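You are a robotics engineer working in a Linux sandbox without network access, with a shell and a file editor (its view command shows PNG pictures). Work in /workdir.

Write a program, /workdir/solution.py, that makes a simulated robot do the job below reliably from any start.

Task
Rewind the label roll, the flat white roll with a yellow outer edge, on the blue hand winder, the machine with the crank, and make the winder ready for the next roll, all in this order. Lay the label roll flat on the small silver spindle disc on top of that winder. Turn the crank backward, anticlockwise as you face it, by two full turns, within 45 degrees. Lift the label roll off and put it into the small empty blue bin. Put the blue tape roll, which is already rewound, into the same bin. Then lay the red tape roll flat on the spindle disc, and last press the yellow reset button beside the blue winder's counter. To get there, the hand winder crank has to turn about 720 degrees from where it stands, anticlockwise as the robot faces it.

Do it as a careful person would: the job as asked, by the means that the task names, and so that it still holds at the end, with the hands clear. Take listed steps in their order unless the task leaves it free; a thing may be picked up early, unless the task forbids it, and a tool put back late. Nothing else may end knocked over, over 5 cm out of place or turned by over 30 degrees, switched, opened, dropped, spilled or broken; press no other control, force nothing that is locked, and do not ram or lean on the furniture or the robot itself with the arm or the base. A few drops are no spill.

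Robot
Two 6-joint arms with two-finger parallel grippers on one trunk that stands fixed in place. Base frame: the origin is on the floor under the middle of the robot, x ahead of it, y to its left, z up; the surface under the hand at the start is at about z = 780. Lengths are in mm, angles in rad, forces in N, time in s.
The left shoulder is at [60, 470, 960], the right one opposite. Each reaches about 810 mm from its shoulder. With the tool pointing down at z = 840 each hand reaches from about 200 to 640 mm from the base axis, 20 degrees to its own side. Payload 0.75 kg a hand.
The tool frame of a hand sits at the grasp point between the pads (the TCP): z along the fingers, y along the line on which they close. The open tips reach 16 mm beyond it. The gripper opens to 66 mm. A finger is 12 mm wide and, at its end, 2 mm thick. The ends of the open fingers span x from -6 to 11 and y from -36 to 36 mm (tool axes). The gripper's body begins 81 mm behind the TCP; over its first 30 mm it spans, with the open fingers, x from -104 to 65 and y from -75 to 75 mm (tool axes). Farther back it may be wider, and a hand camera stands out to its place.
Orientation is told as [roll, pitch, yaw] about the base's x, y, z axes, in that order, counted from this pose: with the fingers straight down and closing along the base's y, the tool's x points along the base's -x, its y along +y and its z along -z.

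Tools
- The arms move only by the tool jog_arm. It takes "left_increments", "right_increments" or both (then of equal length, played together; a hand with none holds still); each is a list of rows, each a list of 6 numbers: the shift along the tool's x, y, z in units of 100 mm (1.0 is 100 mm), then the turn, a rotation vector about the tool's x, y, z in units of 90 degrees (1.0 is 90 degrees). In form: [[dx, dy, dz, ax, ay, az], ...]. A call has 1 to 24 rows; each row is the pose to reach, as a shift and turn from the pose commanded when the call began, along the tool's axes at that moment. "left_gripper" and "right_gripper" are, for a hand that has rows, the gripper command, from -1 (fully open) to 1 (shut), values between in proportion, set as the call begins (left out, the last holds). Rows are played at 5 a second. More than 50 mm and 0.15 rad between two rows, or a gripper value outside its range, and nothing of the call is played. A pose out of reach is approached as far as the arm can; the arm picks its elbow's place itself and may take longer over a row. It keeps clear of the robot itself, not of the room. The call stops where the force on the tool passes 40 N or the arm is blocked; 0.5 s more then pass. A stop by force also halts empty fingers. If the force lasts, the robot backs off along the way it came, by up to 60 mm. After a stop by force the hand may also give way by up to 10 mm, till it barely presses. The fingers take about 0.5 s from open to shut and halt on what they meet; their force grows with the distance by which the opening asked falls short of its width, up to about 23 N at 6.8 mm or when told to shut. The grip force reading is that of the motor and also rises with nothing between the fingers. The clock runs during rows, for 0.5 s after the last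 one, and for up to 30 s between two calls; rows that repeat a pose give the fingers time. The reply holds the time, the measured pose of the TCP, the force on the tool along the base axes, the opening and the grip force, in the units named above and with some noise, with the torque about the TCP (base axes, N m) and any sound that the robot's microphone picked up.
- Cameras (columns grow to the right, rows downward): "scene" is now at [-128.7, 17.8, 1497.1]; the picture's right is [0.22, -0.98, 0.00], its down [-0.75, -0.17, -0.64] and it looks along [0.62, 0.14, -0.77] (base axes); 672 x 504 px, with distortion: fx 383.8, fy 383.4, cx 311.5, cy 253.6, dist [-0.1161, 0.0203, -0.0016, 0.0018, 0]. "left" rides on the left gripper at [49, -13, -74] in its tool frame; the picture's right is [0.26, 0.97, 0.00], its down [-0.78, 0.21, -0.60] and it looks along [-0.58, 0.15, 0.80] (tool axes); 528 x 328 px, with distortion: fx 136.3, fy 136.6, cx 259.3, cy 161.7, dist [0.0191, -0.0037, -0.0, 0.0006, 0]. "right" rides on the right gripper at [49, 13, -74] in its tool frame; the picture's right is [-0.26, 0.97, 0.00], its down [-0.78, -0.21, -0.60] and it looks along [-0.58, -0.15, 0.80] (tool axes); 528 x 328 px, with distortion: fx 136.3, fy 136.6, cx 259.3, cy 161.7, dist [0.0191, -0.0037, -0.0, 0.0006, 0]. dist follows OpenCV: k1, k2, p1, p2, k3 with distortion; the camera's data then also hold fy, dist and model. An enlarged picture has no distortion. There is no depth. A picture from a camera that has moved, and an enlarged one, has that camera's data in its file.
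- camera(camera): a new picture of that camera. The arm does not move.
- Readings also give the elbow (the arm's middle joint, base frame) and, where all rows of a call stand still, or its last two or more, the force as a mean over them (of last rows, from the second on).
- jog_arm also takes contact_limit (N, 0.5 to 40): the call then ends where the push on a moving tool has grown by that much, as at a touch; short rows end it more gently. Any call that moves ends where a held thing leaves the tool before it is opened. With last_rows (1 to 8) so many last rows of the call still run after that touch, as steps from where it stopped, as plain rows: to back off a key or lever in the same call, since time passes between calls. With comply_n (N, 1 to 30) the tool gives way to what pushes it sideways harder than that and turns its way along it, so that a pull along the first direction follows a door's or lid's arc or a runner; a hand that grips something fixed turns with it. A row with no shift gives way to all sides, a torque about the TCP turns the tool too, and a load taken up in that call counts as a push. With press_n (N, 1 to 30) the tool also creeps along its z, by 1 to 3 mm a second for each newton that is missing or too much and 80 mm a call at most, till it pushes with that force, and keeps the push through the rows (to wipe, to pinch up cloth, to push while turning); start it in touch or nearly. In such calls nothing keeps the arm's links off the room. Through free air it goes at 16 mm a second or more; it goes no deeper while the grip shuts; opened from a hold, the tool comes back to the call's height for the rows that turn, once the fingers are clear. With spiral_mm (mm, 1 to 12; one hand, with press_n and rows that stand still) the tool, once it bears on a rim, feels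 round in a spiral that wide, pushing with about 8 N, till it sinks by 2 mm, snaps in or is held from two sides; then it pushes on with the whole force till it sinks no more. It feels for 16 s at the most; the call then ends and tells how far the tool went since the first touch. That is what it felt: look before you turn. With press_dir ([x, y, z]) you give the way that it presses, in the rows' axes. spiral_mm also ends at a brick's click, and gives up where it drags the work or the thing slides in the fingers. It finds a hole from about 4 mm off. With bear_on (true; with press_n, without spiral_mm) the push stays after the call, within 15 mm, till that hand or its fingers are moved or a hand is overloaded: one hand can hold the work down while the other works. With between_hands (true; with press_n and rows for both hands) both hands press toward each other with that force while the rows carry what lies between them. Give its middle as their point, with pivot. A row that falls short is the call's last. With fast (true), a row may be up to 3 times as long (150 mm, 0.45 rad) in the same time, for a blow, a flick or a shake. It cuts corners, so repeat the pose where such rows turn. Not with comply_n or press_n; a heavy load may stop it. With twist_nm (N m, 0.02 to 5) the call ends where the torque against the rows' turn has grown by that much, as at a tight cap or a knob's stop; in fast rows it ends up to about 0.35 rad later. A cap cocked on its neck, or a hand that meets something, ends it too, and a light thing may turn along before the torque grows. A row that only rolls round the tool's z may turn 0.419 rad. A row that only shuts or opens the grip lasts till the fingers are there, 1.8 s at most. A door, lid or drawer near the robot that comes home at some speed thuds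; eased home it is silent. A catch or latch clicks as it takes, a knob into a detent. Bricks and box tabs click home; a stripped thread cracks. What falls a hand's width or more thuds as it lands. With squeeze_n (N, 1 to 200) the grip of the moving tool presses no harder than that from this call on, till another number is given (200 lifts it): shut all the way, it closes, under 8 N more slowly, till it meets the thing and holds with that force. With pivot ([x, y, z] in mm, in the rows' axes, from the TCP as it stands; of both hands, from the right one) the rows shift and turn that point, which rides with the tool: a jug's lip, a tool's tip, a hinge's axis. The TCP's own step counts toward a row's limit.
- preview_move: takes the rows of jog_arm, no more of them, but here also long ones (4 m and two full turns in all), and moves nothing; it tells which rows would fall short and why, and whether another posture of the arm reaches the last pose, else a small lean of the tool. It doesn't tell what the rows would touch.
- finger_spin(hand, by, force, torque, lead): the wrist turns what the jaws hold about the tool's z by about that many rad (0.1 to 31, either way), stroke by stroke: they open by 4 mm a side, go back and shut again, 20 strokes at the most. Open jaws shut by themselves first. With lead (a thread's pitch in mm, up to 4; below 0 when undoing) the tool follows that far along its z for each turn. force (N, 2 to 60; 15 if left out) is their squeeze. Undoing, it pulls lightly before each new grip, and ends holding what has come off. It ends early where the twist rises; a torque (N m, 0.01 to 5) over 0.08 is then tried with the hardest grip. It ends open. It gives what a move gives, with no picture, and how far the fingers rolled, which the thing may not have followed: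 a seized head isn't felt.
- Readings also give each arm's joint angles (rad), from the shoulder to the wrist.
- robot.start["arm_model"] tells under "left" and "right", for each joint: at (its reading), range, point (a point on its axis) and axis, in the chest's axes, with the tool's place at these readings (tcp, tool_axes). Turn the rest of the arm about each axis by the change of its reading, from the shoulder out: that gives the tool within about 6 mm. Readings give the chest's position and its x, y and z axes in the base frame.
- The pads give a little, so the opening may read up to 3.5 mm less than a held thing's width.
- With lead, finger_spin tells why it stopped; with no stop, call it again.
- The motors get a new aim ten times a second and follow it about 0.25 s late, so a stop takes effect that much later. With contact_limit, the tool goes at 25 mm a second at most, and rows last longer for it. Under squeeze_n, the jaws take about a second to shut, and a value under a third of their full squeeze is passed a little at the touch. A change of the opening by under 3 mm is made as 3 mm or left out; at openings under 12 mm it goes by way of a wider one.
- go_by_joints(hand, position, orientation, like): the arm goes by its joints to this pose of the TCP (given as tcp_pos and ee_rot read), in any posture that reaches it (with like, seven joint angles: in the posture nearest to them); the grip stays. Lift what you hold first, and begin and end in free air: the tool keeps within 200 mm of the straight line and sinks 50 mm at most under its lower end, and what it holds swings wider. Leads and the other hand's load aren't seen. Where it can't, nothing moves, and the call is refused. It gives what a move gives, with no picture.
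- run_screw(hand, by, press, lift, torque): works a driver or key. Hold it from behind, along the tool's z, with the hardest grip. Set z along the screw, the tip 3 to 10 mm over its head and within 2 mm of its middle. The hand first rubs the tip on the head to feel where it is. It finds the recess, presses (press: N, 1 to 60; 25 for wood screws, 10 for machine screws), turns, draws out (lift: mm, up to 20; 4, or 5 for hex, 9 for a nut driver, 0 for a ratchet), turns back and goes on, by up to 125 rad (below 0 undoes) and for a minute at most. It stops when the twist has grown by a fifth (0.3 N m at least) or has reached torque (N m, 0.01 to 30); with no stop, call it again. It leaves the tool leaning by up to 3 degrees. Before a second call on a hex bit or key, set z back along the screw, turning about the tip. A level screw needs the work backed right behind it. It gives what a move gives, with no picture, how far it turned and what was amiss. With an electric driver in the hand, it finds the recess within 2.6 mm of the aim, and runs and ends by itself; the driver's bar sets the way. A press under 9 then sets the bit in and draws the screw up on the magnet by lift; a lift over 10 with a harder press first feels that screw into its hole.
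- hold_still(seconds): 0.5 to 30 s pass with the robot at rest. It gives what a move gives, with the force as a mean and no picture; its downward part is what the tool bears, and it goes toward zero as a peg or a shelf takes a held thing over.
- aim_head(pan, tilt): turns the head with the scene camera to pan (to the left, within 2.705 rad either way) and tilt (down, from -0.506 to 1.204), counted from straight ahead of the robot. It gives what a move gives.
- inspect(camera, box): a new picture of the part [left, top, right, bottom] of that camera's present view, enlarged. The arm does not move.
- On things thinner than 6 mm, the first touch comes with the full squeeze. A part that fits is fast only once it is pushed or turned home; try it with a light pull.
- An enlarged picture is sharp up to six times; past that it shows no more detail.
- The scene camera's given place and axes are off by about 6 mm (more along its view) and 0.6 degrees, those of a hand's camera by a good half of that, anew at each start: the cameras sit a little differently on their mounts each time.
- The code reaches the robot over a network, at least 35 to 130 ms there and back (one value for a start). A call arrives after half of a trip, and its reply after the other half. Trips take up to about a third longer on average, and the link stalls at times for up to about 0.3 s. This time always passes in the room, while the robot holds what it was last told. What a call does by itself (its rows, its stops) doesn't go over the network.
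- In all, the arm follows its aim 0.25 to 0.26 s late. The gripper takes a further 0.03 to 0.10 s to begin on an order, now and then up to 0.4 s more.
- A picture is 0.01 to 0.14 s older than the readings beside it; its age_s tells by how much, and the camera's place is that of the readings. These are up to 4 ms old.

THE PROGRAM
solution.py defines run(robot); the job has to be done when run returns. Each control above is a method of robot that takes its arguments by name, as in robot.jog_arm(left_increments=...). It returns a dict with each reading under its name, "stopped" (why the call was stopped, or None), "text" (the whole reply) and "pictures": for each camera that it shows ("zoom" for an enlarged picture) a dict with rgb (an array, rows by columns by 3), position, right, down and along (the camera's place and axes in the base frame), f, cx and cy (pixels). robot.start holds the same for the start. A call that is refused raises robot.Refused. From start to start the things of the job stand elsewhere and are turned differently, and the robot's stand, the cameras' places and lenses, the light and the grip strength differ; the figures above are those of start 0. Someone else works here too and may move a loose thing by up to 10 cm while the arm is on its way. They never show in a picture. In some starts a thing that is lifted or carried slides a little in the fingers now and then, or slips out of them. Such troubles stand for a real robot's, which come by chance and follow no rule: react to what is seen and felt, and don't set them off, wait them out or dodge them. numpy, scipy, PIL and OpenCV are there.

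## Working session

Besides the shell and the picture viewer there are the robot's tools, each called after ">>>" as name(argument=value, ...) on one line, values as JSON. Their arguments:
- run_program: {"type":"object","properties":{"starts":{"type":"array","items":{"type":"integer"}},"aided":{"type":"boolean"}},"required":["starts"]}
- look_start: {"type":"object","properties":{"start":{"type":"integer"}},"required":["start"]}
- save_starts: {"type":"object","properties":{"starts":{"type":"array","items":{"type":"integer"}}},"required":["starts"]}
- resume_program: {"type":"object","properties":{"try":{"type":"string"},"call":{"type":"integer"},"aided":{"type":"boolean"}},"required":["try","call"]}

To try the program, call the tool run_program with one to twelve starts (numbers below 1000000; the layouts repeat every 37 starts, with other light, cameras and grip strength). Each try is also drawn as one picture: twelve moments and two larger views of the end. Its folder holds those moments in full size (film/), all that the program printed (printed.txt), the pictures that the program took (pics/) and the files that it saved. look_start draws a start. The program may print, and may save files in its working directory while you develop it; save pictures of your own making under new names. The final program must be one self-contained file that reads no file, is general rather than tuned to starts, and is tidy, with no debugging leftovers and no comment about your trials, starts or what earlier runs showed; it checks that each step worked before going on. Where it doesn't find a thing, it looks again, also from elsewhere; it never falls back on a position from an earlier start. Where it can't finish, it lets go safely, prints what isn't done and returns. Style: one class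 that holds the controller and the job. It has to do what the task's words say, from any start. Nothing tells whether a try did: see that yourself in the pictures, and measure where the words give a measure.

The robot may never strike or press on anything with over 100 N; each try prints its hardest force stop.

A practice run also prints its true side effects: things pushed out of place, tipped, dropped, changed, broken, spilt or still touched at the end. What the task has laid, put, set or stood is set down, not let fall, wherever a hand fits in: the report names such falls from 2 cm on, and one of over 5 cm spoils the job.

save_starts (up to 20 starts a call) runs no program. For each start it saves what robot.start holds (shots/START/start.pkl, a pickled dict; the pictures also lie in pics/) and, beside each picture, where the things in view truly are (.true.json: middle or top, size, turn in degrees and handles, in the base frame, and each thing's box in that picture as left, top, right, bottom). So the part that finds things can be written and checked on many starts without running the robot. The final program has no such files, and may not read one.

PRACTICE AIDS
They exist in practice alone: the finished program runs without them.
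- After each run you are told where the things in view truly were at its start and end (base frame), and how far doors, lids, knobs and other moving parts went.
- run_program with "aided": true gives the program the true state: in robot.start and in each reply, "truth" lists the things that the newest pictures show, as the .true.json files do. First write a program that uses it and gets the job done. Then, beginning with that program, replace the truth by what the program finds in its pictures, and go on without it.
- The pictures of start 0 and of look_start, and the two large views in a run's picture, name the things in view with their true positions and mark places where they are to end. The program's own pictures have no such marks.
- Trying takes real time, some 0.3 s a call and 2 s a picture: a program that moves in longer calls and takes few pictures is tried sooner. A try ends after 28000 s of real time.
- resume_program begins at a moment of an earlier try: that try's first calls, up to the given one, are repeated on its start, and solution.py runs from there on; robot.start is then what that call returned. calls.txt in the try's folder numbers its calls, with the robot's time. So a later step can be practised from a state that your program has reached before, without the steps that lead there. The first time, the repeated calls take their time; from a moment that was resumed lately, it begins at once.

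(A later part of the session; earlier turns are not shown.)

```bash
        return np.vstack([bench, to_base(self.winder, top)]) + Z * roll.height / 2

    def find_roll(self, shot, name):
        roll, build = ROLLS[name], self.roll_builder(name)
        places = self.resting_places(roll)
        middle = Pose(places.mean(0), np.eye(3))
        model = self.visible(dict(shot, mask=np.ones_like(shot["mask"])),
                             *build(middle, shot["frame"].p))
        model = placed(Model(model.edges[::2], model.probes), Pose(-middle.p, np.eye(3)))
        others = self.winder_solids(self.winder) + (bin_solids(self.bin) if self.bin else [])
        guesses = self.sweep(shot, model, places, count=4)
        fits = [self.locate(shot, build, guess, np.array([4, 4, 0, 0, 0, 0]), others) for guess in guesses]
        pose, score = max(fits, key=lambda fit: fit[1].sum())
        return pose, score

    def in_bin(self, p):
        x, y, z = to_local(self.bin, p)
        return -96 < x < 90 and abs(y) < 62 and z < BIN_HEIGHT
E
cat > t1.py <<'E'
import sys,time,numpy as np,cv2
from job import *
from data import load
np.set_printoptions(precision=2,suppress=True,linewidth=200)
class Fake:
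    Refused=Exception
    def __init__(s,d): s.start=d
    def camera(s,camera): return {'pictures':s.start['pictures']}
    def inspect(s,camera,box): return {'pictures':{'zoom':s.start['pictures']['scene']}}
if __name__=='__main__':
  for s in map(int,sys.argv[1:]) if sys.argv[1:] else range(37):
    d,T=load(s); j=WinderJob(Fake(d)); t=time.time(); j.overview=sh=j.picture('scene')
    j.winder=j.find_winder()
    if j.winder is None: print(s,'no winder'); j.winder=Pose(T['pivot']-[0,0,85.],np.eye(3))
    e=j.winder.p-T['pivot']; t1=time.time()
    j.bin=j.find_bin(sh); t2=time.time()
    o=f"{s} W{e[:2].round()} {turn_of(j.winder.R)[2]/DEG:.1f} "
    o+='no bin ' if j.bin is None else f"B{(j.bin.p-T['bin'])[:2].round()} {(turn_of(j.bin.R)[2]/DEG-T['binyaw']+270)%360-180:.0f} "
    for n in ROLLS:
        p,sc=j.find_roll(sh,n); o+=f"{n[0]}{(p.p-T[n.split()[0]])[:2].round()}{sc} "
    print(o,f'{t1-t:.1f} {t2-t1:.1f} {time.time()-t2:.1f}',flush=True)
E
python3 t1.py
```

```text
0 W[-1. -6.] -0.3 B[-1. -1.] -0 l[-1. -3.][0.79 0.75] b[ -88. -155.][0.29 0.92] r[-3. -2.][0.83 0.6 ]  1.5 0.9 1.8
1 W[ 3. 11.] 0.0 B[-3.  9.] -1 l[-2. 10.][0.92 0.79] b[-1. 10.][0.8 0.6] r[-3. 10.][0.88 0.87]  1.4 0.8 1.7
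2 W[5. 6.] 0.1 B[-1.  5.] 0 l[2. 4.][0.82 0.78] b[4. 4.][0.76 0.51] r[4. 5.][0.87 0.79]  1.3 0.7 1.8
3 W[ 6. -9.] -0.3 B[-2. -6.] -1 l[ 1. -5.][0.85 0.75] b[-71.  -6.][0.24 0.99] r[ -0. -10.][0.7  0.77]  1.2 0.7 1.7
4 W[-15. -15.] -0.1 B[-11.  -3.] -1 l[-11.  -6.][0.89 0.77] b[-15.  -8.][0.77 0.42] r[-18.  -6.][0.82 0.78]  1.3 0.8 1.9
5 W[3. 3.] 0.3 B[2. 1.] 0 l[1. 2.][0.74 0.77] b[-89. -60.][0.28 0.92] r[3. 2.][0.75 0.6 ]  1.3 0.8 1.8
6 W[-19. -10.] 1.2 B[-9. -7.] 0 l[-10. -10.][0.8  0.74] b[-84. -93.][0.41 0.99] r[-13.  -8.][0.88 0.73]  1.3 0.7 1.7
7 W[23. -2.] -1.0 B[13. -6.] -0 l[12. -2.][0.75 0.74] b[  94. -132.][0.84 0.34] r[17. -7.][0.84 0.65]  1.2 0.7 1.7
8 W[10. 19.] 0.7 B[ 6. 17.] -0 l[ 7. 19.][0.81 0.76] b[-91. -67.][0.24 0.94] r[ 9. 18.][0.64 0.68]  1.2 0.7 1.7
9 W[10.  1.] -0.5 B[-2.  3.] -1 l[3. 3.][0.86 0.77] b[-61. -35.][0.39 0.84] r[-1. -1.][0.83 0.85]  1.2 0.7 1.7
10 W[11. -3.] 0.2 B[ 9. -3.] 0 l[ 9. -3.][0.76 0.76] b[-120.  -70.][0.52 0.91] r[13. -5.][0.89 0.8 ]  1.3 0.7 1.8
11 W[ 6. -5.] -0.1 B[ 7. -3.] 0 l[ 6. -4.][0.8  0.78] b[ 5. -4.][0.66 0.47] r[ 5. -3.][0.76 0.45]  1.2 0.8 1.7
12 W[-10.  -8.] 0.9 B[-5. -5.] 1 l[-4. -8.][0.91 0.78] b[-4. -5.][0.73 0.46] r[-3. -5.][0.84 0.6 ]  1.2 0.7 1.7
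13 W[9. 5.] 0.5 B[6. 2.] 0 l[6. 3.][0.74 0.78] b[8. 3.][0.73 0.5 ] r[10.  4.][0.85 0.76]  1.1 0.7 1.7
14 W[ 0. -1.] 1.7 B[ 3. -7.] 1 l[ 0. -6.][0.76 0.75] b[ 4. -4.][0.75 0.54] r[ 8. -5.][0.84 0.76]  1.2 0.7 1.6
15 W[-7.  2.] 0.9 B[-3. -0.] 0 l[-5.  0.][0.84 0.73] b[-107.  -42.][0.45 0.99] r[-2.  2.][0.89 0.77]  1.2 0.7 1.6
16 W[-4. 14.] -0.2 B[-6. 19.] 0 l[-0. 14.][0.8  0.78] b[   0. -113.][0.54 0.69] r[-4. 20.][0.84 0.62]  1.2 0.6 1.5
17 W[-3. -2.] -0.5 B[-12.   1.] -1 l[-7.  1.][0.81 0.79] b[-117. -144.][0.4  0.94] r[-12.  -1.][0.88 0.83]  1.2 0.7 1.6
18 W[-9. 10.] 0.2 B[-37.  11.] 180 l[-10.   9.][0.75 0.73] b[-9.  9.][0.77 0.48] r[-10.  10.][0.86 0.71]  1.2 0.7 1.8
19 W[-3.  9.] 1.0 B[3. 5.] 1 l[0. 5.][0.81 0.79] b[ 122. -128.][0.88 0.35] r[5. 8.][0.88 0.74]  1.2 0.7 1.7
20 W[ 2. -0.] 0.5 B[ 0. -2.] -0 l[-1. -1.][0.69 0.79] b[ 1. -2.][0.63 0.48] r[ 2. -1.][0.74 0.82]  1.3 0.8 1.8
21 W[-7.  0.] 0.1 B[-2.  5.] -0 l[-3.  3.][0.86 0.74] b[  52. -127.][0.83 0.37] r[-6.  5.][0.83 0.6 ]  1.3 0.8 1.7
22 W[-2.  2.] 0.5 B[-4. -0.] -0 l[-6.  1.][0.89 0.79] b[  24. -126.][0.8  0.37] r[-1. -0.][0.8  0.88]  1.2 0.7 1.7
23 W[18.  3.] 0.4 B[14.  3.] 0 l[15.  4.][0.83 0.75] b[ -87. -175.][0.35 0.97] r[18.  2.][0.89 0.78]  1.2 0.7 1.7
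24 W[-19.  -5.] 0.4 B[-10.   1.] 0 l[-13.  -5.][0.78 0.64] b[-78. -38.][0.23 0.95] r[-18.  -0.][0.6  0.39]  1.2 0.7 1.6
25 W[7. 4.] 0.2 B[9. 7.] -0 l[8. 4.][0.85 0.78] b[110. -41.][0.73 0.35] r[9. 6.][0.73 0.66]  1.2 0.7 1.6
26 W[27.  8.] 0.4 B[17.  3.] 0 l[16.  5.][0.78 0.75] b[ -57. -124.][0.34 0.99] r[29.  4.][0.86 0.89]  1.2 0.7 1.6
27 W[ 16. -11.] 0.8 B[ 14. -13.] -0 l[ 11. -11.][0.77 0.78] b[-44. -81.][0.35 1.  ] r[ 21. -18.][0.88 0.77]  1.1 0.7 1.5
28 W[-7. -9.] -0.2 B[-3. -6.] -0 l[-5. -7.][0.78 0.77] b[ 109. -130.][0.88 0.29] r[-7. -5.][0.88 0.81]  1.1 0.7 1.5
29 W[7. 5.] 0.5 B[9. 7.] -0 l[8. 6.][0.9  0.76] b[163. -11.][0.85 0.27] r[11.  7.][0.85 0.84]  1.1 0.6 1.7
30 W[-2.  3.] 0.4 B[-5.  3.] 0 l[-1.  4.][0.82 0.68] b[-59. -94.][0.47 0.85] r[-2.  3.][0.81 0.43]  1.2 0.7 1.6
31 W[20. 17.] -0.6 B[ 4. 13.] -1 l[ 8. 17.][0.8  0.76] b[10. 15.][0.67 0.49] r[ 9. 15.][0.63 0.54]  1.2 0.7 1.6
32 W[ 9. -5.] 0.7 B[ 6. -9.] 1 l[ 5. -5.][0.77 0.74] b[-75. -81.][0.22 1.  ] r[11. -9.][0.86 0.62]  1.2 0.7 1.6
33 W[7. 4.] -1.2 B[-10.   4.] -1 l[-8.  7.][0.73 0.71] b[ -94. -163.][0.39 0.94] r[-7.  2.][0.84 0.66]  1.1 0.6 1.5
34 W[-14.  -5.] -0.1 B[-8.  1.] 0 l[-9. -4.][0.8  0.77] b[-102. -151.][0.37 1.  ] r[-15.  -0.][0.88 0.7 ]  1.2 0.7 1.6
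35 W[ 0. 11.] 0.7 B[-3. 10.] 1 l[-3. 10.][0.79 0.77] b[-1.  9.][0.76 0.52] r[ 0. 10.][0.9  0.89]  1.2 0.7 1.7
36 W[27. 17.] 0.8 B[14.  8.] 1 l[13. 11.][0.87 0.76] b[23. 14.][0.73 0.6 ] r[28.  9.][0.77 0.72]  1.3 0.7 1.6
```

```bash
cd /workdir; ls; wc -l job.py
```

```text
__pycache__
data.py
dev.py
fit0.py
fr.py
fr2.py
job.py
last.py
meas.py
meas2.py
mont.py
pics
runs
shots
solution.py
start0
t1.py
tab.py
v
718 job.py
```

```bash
cd /workdir; sed -n 1,420p job.py
```

```text
"""Rewind the label roll on the hand winder and make the winder ready for the next roll.

Things are found by fitting 3D edge and colour models to the scene camera's pictures. The same
models, seen by a hand's camera, tell where that hand truly is. Lengths are in mm, angles in rad.
"""
from collections import namedtuple

import cv2
import numpy as np
from scipy.spatial.transform import Rotation

Pose = namedtuple("Pose", "p R")
Solid = namedtuple("Solid", "p R half bore")  # a box, or with a bore a tube along its z
Model = namedtuple("Model", "edges probes")  # rows of (point, tangent) and of (point, colour)
Roll = namedtuple("Roll", "radius core hole height colour depth")  # depth: of the fingertips
Grasp = namedtuple("Grasp", "hand pose gap cost")

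X, Y, Z = np.eye(3)
DEG = np.pi / 180
TABLE = 780.0
BLUE, RED, YELLOW, BROWN, PALE, DARK = range(6)

# The arms.
HANDS = ("left", "right")
FINGERS_DOWN = np.diag([-1.0, 1.0, -1.0])
UPPER_ARM, FOREARM, WRIST, ELBOW_OFFSET = 305.9, 300.0, 199.7, 0.1974
REACH = 598.0  # of the wrist, from the shoulder
SAG = np.array([0.0, -21.8, -7.3, 0.0, -2.0, 0.0]) / 1000  # aim less reading, at each joint
FRICTION = np.array([3.2, 18.8, 8.0, 3.4, 5.0, 3.0]) / 1000  # half of each joint's dead band
FULL_GAP = 66.0
FINGER = np.array([(x, y, z) for z, xs, ys in ((16, (-3, 11), (0, 2)), (0, (-11, 13), (0, 8)),
                                               (-22, (-23, 16), (2, 17)), (-48, (-38, 21), (4, 27)),
                                               (-81, (-32, 14), (6, 26)))
                   for x in xs for y in ys], float)
HAND_BOXES = (((-38, 20), (-75, -38, 0, 38, 75), (-81, -111)),  # finger rail
              ((44, 65), (-22, 22), (-72, -92)),  # hand camera
              ((-70, -106), (-22, 22), (-81, -125)),  # camera bracket
              ((-25, 25), (-30, 30), (-140, -185, -230)))  # wrist

ROLLS = {"label roll": Roll(47.6, 30.0, 27.0, 26.0, YELLOW, 17.0),
         "blue tape roll": Roll(39.6, 25.0, 21.8, 19.0, BLUE, 13.5),
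         "red tape roll": Roll(39.6, 25.0, 21.8, 19.0, RED, 13.5)}

# The winder, counted from the table under the crank's hub; x leads into the machine.
HUB = np.array([0.0, 0.0, 85.0])
CRANK_RADIUS, HANDLE_RADIUS, HANDLE_END, HANDLE_ROOT = 55.0, 9.2, -95.0, -33.0
DISC, DISC_RADIUS, PIN_HEIGHT = np.array([111.0, 0.0, 164.0]), 35.0, 28.0
BUTTON, BUTTON_RADIUS, BUTTON_TRAVEL = np.array([-19.0, -225.0, 80.0]), 11.5, 6.0
HOUSING = ((1, 216), (-260, 80), (0, 150))
BENCH = ((-300, 330), (-700, 250))
KEEP_OUT = (((85, 200), (-215, -145), (360, 430)),  # pulley
            ((175, 197), (-211, -189), (150, 430)),  # its post
            ((195, 340), (-500, -280), (0, 100)),  # wire spools
            ((-65, 340), (240, 800), (0, 280)),  # the machine to the left
            ((-25, 340), (-1200, -730), (0, 260)),  # the machine to the right
            ((0, 140), (-740, -630), (0, 45)))  # its tray

# The bin, counted from the table under its middle; x leads to its low front.
BIN_FLOOR, BIN_HEIGHT = 5.0, 70.0


class Retry(Exception):
    """A step went wrong and can be tried again after a new look."""


class GiveUp(Exception):
    """The job cannot be finished."""


# ---------------------------------------------------------------------------------- geometry

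def unit(v):
    return v / np.maximum(np.linalg.norm(v, axis=-1, keepdims=True), 1e-9)


def turn(vector):
    return Rotation.from_rotvec(vector).as_matrix()


def turn_of(R):
    return Rotation.from_matrix(R).as_rotvec()


def about(axis, angle):
    return turn(np.multiply.outer(angle, axis))


def align(a, b):
    """The least turn that takes the direction a to b."""
    return turn(unit(np.cross(a, b)) * np.arccos(np.clip(a @ b, -1, 1)))


def tool_axes(yaw, tilt):
    """Fingers closing level, and tilted forward from straight down in the direction yaw."""
    return about(Z, yaw) @ about(Y, -tilt) @ FINGERS_DOWN


def to_base(frame, points):
    return points @ frame.R.T + frame.p


def to_local(frame, points):
    return (points - frame.p) @ frame.R


def grid(*axes):
    return np.stack(np.meshgrid(*axes, indexing="ij"), -1).reshape(-1, len(axes)).astype(float)


def box(frame, xs, ys, zs):
    low, high = np.sort([xs, ys, zs], axis=1).T
    return Solid(to_base(frame, (low + high) / 2), frame.R, (high - low) / 2, None)


def tube(a, b, radius, bore=0.0):
    half = np.array([radius, radius, np.linalg.norm(b - a) / 2])
    return Solid((a + b) / 2, align(Z, unit(b - a)), half, bore)


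def clearance(points, solids, cap=40.0):
    """The signed distance from each point to the nearest solid, up to cap."""
    flat = points.reshape(-1, 3)
    nearest = np.full(len(flat), cap)
    low, high = flat.min(0, initial=np.inf), flat.max(0, initial=-np.inf)
    for solid in solids:
        extent = np.abs(solid.R) @ solid.half + cap
        if (solid.p - extent > high).any() or (solid.p + extent < low).any():
            continue
        near = np.flatnonzero((np.abs(flat - solid.p) < extent).all(1))
        q = np.abs(to_local(solid, flat[near]))
        if solid.bore is None:
            q = q - solid.half
        else:
            r = np.hypot(q[:, 0], q[:, 1])
            radial = np.maximum(r - solid.half[0], solid.bore - r) if solid.bore else r - solid.half[0]
            q = np.stack([radial, q[:, 2] - solid.half[2]], 1)
        distance = np.linalg.norm(np.maximum(q, 0), axis=1) + np.minimum(q.max(1), 0)
        nearest[near] = np.minimum(nearest[near], distance)
    return nearest.reshape(points.shape[:-1])


# ------------------------------------------------------------------------------------ models

def circle(centre, radius, count=40, axis=Z):
    a = (np.arange(count) + 0.5) * 2 * np.pi / count
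    R = align(Z, axis)
    out, along = np.c_[np.cos(a), np.sin(a), 0 * a], np.c_[-np.sin(a), np.cos(a), 0 * a]
    return np.hstack([centre + radius * out @ R.T, along @ R.T])


def polyline(corners, step=8.0):
    corners, rows = np.array(corners, float), []
    for a, b in zip(corners, corners[1:]):
        count = max(1, round(np.linalg.norm(b - a) / step))
        points = a + np.outer((np.arange(count) + 0.5) / count, b - a)
        rows.append(np.hstack([points, np.tile(unit(b - a), (count, 1))]))
    return np.vstack(rows)


def panel(x, ys, zs, step=8.0):
    return polyline([(x, ys[i], zs[j]) for i, j in ((0, 0), (1, 0), (1, 1), (0, 1), (0, 0))], step)


def flanks(a, b, radius_a, radius_b, eye, step=5.0):
    """The two outlines of a cylinder or cone from a to b, as seen from eye."""
    axis = unit(b - a)
    view = eye - a - axis * ((eye - a) @ axis)
    cos = min(radius_a / max(np.linalg.norm(view), 1e-6), 0.9)
    outs = [cos * unit(view) + s * np.sqrt(1 - cos ** 2) * unit(np.cross(axis, view)) for s in (1, -1)]
    return np.vstack([polyline([a + radius_a * out, b + radius_b * out], step) for out in outs])


def painted(points, colour):
    return np.c_[points[:, :3], np.full(len(points), colour)]


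def roll_solid(roll, pose):
    return Solid(pose.p, pose.R, np.array([roll.radius, roll.radius, roll.height / 2]), roll.hole)


def roll_model(roll, eye):
    top = Z * roll.height / 2 * (1 if eye[2] >= 0 else -1)
    edges = [circle(top, roll.radius, 48), circle(top, roll.core, 32), circle(top, roll.hole, 24),
             circle(-top, roll.radius, 40), circle(-top, roll.hole, 20),
             flanks(-top, top, roll.radius, roll.radius, eye)]
    face = PALE if roll.colour == YELLOW else roll.colour
    probes = [painted(circle(0 * Z, roll.radius, 32), roll.colour),
              painted(circle(0.4 * top, roll.hole, 28), BROWN),
              painted(circle(top, (roll.radius + roll.core) / 2, 12), face)]
    return Model(np.vstack(edges), np.vstack(probes))


def bin_solids(pose):
    solids = [box(pose, (-100, -96), (-69, 69), (0, BIN_HEIGHT))]
    for s in (1, -1):
        solids += [box(pose, (-100, 76), (64 * s, 69 * s), (0, 62)),
                   box(pose, (76, 99), (64 * s, 69 * s), (20, 47)),
                   box(pose, (-100, 68), (61 * s, 73 * s), (64, BIN_HEIGHT))]
    front = Pose(to_base(pose, np.array([77.0, 0, BIN_FLOOR])), pose.R @ about(Y, 0.48))
    return solids + [box(front, (0, 4), (-69, 69), (0, 41))]


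def bin_model(eye):
    edges = [polyline([(-100, -73, 70), (-100, 73, 70)]), polyline([(-96, -61, 70), (-96, 61, 70)]),
             polyline([(100, -70, 40), (100, 70, 40)]), polyline([(95, -64, 40), (95, 64, 40)])]
    probes = [grid([-98], np.arange(-50, 51, 20), [25, 50]), grid([88], np.arange(-50, 51, 20), [22])]
    for s in (1, -1):
        edges += [polyline([(-100, 73 * s, 70), (68, 73 * s, 70), (68, 61 * s, 70), (-96, 61 * s, 70)]),
                  polyline([(68, 68 * s, 66), (100, 68 * s, 40), (79, 69 * s, 0), (-100, 69 * s, 0),
                            (-100, 69 * s, 64)], 12)]
        probes.append(grid(np.arange(-80, 61, 20), [66 * s], [25, 48]))
    return Model(np.vstack(edges), painted(np.vstack(probes), BLUE))


def handle_place(angle):
    """The crank handle's axis; the angle counts anticlockwise from the top."""
    return HUB + CRANK_RADIUS * np.array([0, np.sin(angle), np.cos(angle)])


def handle_model(angle, eye):
    end, root = (handle_place(angle) + x * X for x in (HANDLE_END, HANDLE_ROOT))
    edges = [circle(end, HANDLE_RADIUS, 20, X), flanks(end, root, HANDLE_RADIUS, HANDLE_RADIUS, eye)]
    return Model(np.vstack(edges), painted(circle(end, HANDLE_RADIUS / 2, 8, X), DARK))


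def winder_model(eye):
    (front, back), (right, left), (_, top) = HOUSING
    edges = [panel(0, (-250, 70), (10, 140), 10), panel(0, (-200, 20), (124, 136), 12),
             panel(-4, (-194, -106), (66, 102), 6), circle(BUTTON, BUTTON_RADIUS, 16, X),
             polyline([(front, left, 0), (front, left, top), (back, left, top), (back, right, top),
                       (front, right, top), (front, right, 0)], 14),
             circle(DISC, DISC_RADIUS, 48), circle(DISC - 12 * Z, DISC_RADIUS, 32),
             flanks(DISC, DISC + PIN_HEIGHT * Z, 5.8, 3.0, eye, 4),
             circle(np.array([107.0, -170, top + 3]), 70, 40)]
    probes = [painted(grid([-4], np.arange(-180, -119, 12), [74, 95]), RED),
              painted(circle(BUTTON, 5, 8, X), YELLOW), painted(circle(DISC, 20, 8), PALE),
              painted(grid([0], [-80, -50, 45], [30, 70, 110]), PALE)]
    return Model(np.vstack(edges), np.vstack(probes))


def placed(model, pose):
    edges, probes = model
    return Model(np.hstack([to_base(pose, edges[:, :3]), edges[:, 3:] @ pose.R.T]),
                 np.c_[to_base(pose, probes[:, :3]), probes[:, 3]])


def joined(*models):
    return Model(*(np.vstack(parts) for parts in zip(*models)))


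def finger_points(gap):
    return np.stack([(FINGER + Y * gap / 2) * [1, s, 1] for s in (1, -1)])


# ------------------------------------------------------------------------------------ the job

class WinderJob:
    """The controller of both arms, their sight and planning, and the steps of the job."""

    def __init__(self, robot):
        self.robot = robot
        self.reply = robot.start
        self.random = np.random.default_rng(0)
        chest = np.array(robot.start["chest position"])
        self.shoulder = {h: chest + robot.start["arm_model"][h]["point"][1] for h in HANDS}
        self.aim = {h: self.reading(h) for h in HANDS}  # the commanded pose
        self.trim = {h: np.zeros(6) for h in HANDS}  # learnt part of the joints' sag
        self.shift = {h: np.zeros(3) for h in HANDS}  # true place less the read one
        self.twist = {h: np.eye(3) for h in HANDS}  # true axes in the read ones
        self.twist_doubt = {h: np.diag((np.array([2.0, 2.0, 4.5]) * DEG) ** 2) for h in HANDS}
        self.held = {h: None for h in HANDS}  # a roll's name, and its pose in the tool's frame
        self.winder = self.bin = None
        self.crank = 0.0
        self.rolls = {}
        self.litter = []

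    # -------------------------------------------------------------------------------- motion

    def reading(self, hand):
        R = Rotation.from_euler("xyz", self.reply[hand + "_ee_rot"]).as_matrix() @ FINGERS_DOWN
        return Pose(np.array(self.reply[hand + "_tcp_pos"], float), R)

    def pose(self, hand):
        """Where the tool truly is, as far as its camera has shown."""
        p, R = self.reading(hand)
        return Pose(p + self.shift[hand], R @ self.twist[hand])

    def as_read(self, hand, pose):
        return Pose(pose.p - self.shift[hand], pose.R @ self.twist[hand].T)

    def gap(self, hand):
        return self.reply[hand + "_opening"]

    def joints(self, hand, pose):
        """The joint angles, elbow up, of one pose or many, and the wrist's reach."""
        w = pose.p - WRIST * pose.R[..., 2] - self.shoulder[hand]
        reach = np.linalg.norm(w, axis=-1)
        d = np.clip(reach, 100, UPPER_ARM + FOREARM - 0.5)
        waist = np.arctan2(w[..., 1], w[..., 0])
        lift = np.arccos((UPPER_ARM ** 2 + d ** 2 - FOREARM ** 2) / (2 * UPPER_ARM * d))
        shoulder = np.arccos(w[..., 2] / reach) - lift - ELBOW_OFFSET
        bend = np.arccos((d ** 2 - UPPER_ARM ** 2 - FOREARM ** 2) / (2 * UPPER_ARM * FOREARM))
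        elbow = bend + ELBOW_OFFSET
        M = np.swapaxes(about(Z, waist) @ about(Y, shoulder + elbow), -1, -2) @ pose.R
        wrist = [np.arctan2(M[..., 1, 2], M[..., 0, 2]), np.arccos(np.clip(M[..., 2, 2], -1, 1)),
                 np.arctan2(M[..., 2, 1], -M[..., 2, 0])]
        return np.stack([waist, shoulder, elbow, *wrist], -1), reach

    def forward(self, hand, q):
        q = np.moveaxis(q, -1, 0)
        upper = about(Z, q[0]) @ about(Y, q[1] + ELBOW_OFFSET)
        fore = about(Z, q[0]) @ about(Y, q[1] + q[2])
        R = fore @ about(Z, q[3]) @ about(Y, q[4]) @ about(Z, q[5])
        p = UPPER_ARM * upper[..., 2] + FOREARM * fore[..., 2] + WRIST * R[..., 2]
        return Pose(self.shoulder[hand] + p, R)

    def joints_now(self, hand):
        return self.joints(hand, self.reading(hand))[0]

    def joints_for(self, hand, pose):
        return self.joints(hand, self.as_read(hand, pose))[0]

    def row_counts(self, hand, path, step):
        """How many rows each leg of a joint path needs at step mm a row."""
        p, R = self.forward(hand, path)
        turns = np.linalg.norm(turn_of(np.swapaxes(R[:-1], 1, 2) @ R[1:]), axis=1)
        turns = np.maximum(turns, np.abs(np.diff(path, axis=0)).max(1) / 1.3)
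        return np.maximum(np.linalg.norm(np.diff(p, axis=0), axis=1) / step,
                          turns / min(0.11, step / 130))

    def jog(self, hand, rows, **options):
        self.reply = self.robot.jog_arm(**{hand + "_increments": np.asarray(rows).tolist()}, **options)
        if self.reply["stopped"]:
            self.aim[hand], self.trim[hand] = self.reading(hand), np.zeros(6)
            raise Retry(self.reply["stopped"])

    def follow(self, hand, path, step, free=True):
        """Runs a joint path, aiming each joint ahead by its sag and its friction."""
        now = self.joints_now(hand)
        path = np.vstack([now, path])
        along = np.r_[0, np.cumsum(self.row_counts(hand, path, step) + 1e-6)]
        marks = np.linspace(0, along[-1], int(np.ceil(along[-1])) + 1)
        path = np.stack([np.interp(marks, along, column) for column in path.T], 1)
        aims = [self.joints(hand, self.aim[hand])[0]]
        bias = SAG + self.trim[hand]
        slack = np.clip((aims[0] - now - bias) / FRICTION, -1, 1)
        for before, q in zip(path, path[1:]):
            slack = np.clip(slack + (q - before) / 0.001, -1, 1)
            aim = q + bias + FRICTION * slack
            count = int(np.ceil(self.row_counts(hand, np.array([aims[-1], aim]), 42)[0] / 1.1 + 1e-6))
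            aims += list(np.linspace(aims[-1], aim, count + 1)[1:])
        for first in range(1, len(aims), 24):
            p, R = self.forward(hand, np.array(aims[first:first + 24]))
            start = self.aim[hand]
            self.jog(hand, np.hstack([to_local(start, p) / 100, turn_of(start.R.T @ R) / (np.pi / 2)]))
            self.aim[hand] = Pose(p[-1], R[-1])
        if free:
            error = (path[-1] - self.joints_now(hand)) * (np.abs(slack) == 1)
            self.trim[hand] = np.clip(self.trim[hand] + 0.5 * error, -0.04, 0.04)

    def line(self, hand, start, end):
        """The joint path of a straight move between two true poses."""
        t = np.linspace(0, 1, 9)[1:, None]
        poses = Pose(start.p + t * (end.p - start.p), start.R @ turn(t * turn_of(start.R.T @ end.R)))
        return self.joints_for(hand, poses)

    def move(self, hand, goal, step=15.0, within=None, free=True):
        """Moves straight to a true pose; with a tolerance, corrects till it is there."""
        for _ in range(4):
            self.follow(hand, self.line(hand, self.pose(hand), goal), step, free)
            if within is None or np.linalg.norm(self.pose(hand).p - goal.p) < within:
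                return

    def move_by(self, hand, offset, **options):
        p, R = self.pose(hand)
        self.move(hand, Pose(p + offset, R), **options)

    def set_gap(self, hand, gap):
        command = float(np.clip(1 - 2 * gap / FULL_GAP, -1, 1))
        self.jog(hand, np.zeros((1, 6)), **{hand + "_gripper": command})

    def within_reach(self, hand, pose):
        """The pose, drawn back toward the shoulder as far as the arm's length demands."""
        back = unit((self.shoulder[hand] - pose.p) * [1, 1, 0])
        p = pose.p + np.arange(0, 300, 5)[:, None] * back
        reach = self.joints(hand, self.as_read(hand, Pose(p, pose.R)))[1]
        return Pose(p[np.argmax(reach < REACH)], pose.R)

    def travel(self, hand, goal):
        """Goes up, across and down to a pose, as low as leaves the hand and its load clear."""
        start, solids, best = self.pose(hand), self.solids(), None
        for height in np.arange(TABLE + 60, TABLE + 341, 20):
            for draw_back in (0, 60, 140):
                ends = []
                for end in (start, goal):
                    back = unit((self.shoulder[hand] - end.p) * [1, 1, 0])
                    far = np.linalg.norm((end.p - self.shoulder[hand])[:2]) > 380
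                    p = end.p + Z * max(0, height - end.p[2]) + back * draw_back * far
                    ends.append(self.within_reach(hand, Pose(p, end.R)))
                legs = [self.line(hand, start, ends[0]),
                        np.linspace(*(self.joints_for(hand, end) for end in ends), 30)[1:],
                        self.line(hand, ends[1], goal)]
                path = np.vstack([self.joints_now(hand), *legs])
                p, R = self.forward(hand, path)
                poses = Pose(p + self.shift[hand], R @ self.twist[hand])
                points = self.spread(poses, self.outline(hand))
                room = np.minimum(clearance(points, solids, 45), points[..., 2] - TABLE).min(1)
                off_ends = np.minimum(room[0] + 0.3 * np.linalg.norm(p - p[0], axis=1),
                                      room[-1] + 0.3 * np.linalg.norm(p - p[-1], axis=1))
                short = np.maximum(np.minimum(35, off_ends) - room, 0).max()
                cost = short ** 2 + np.linalg.norm(np.diff(p, axis=0), axis=1).sum() / 20
                if best is None or cost < best[0]:
                    best = cost, path[1:]
        self.follow(hand, best[1], 32)
        self.twist_doubt[hand] = self.twist_doubt[hand] + np.eye(3) * (0.8 * DEG) ** 2

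    def park(self, hand):
        """Takes a hand out of the scene camera's way; a held roll stays level."""
        side = np.sign(self.shoulder[hand][1])
        R = tool_axes(0.2 * side, 15 * DEG)
```

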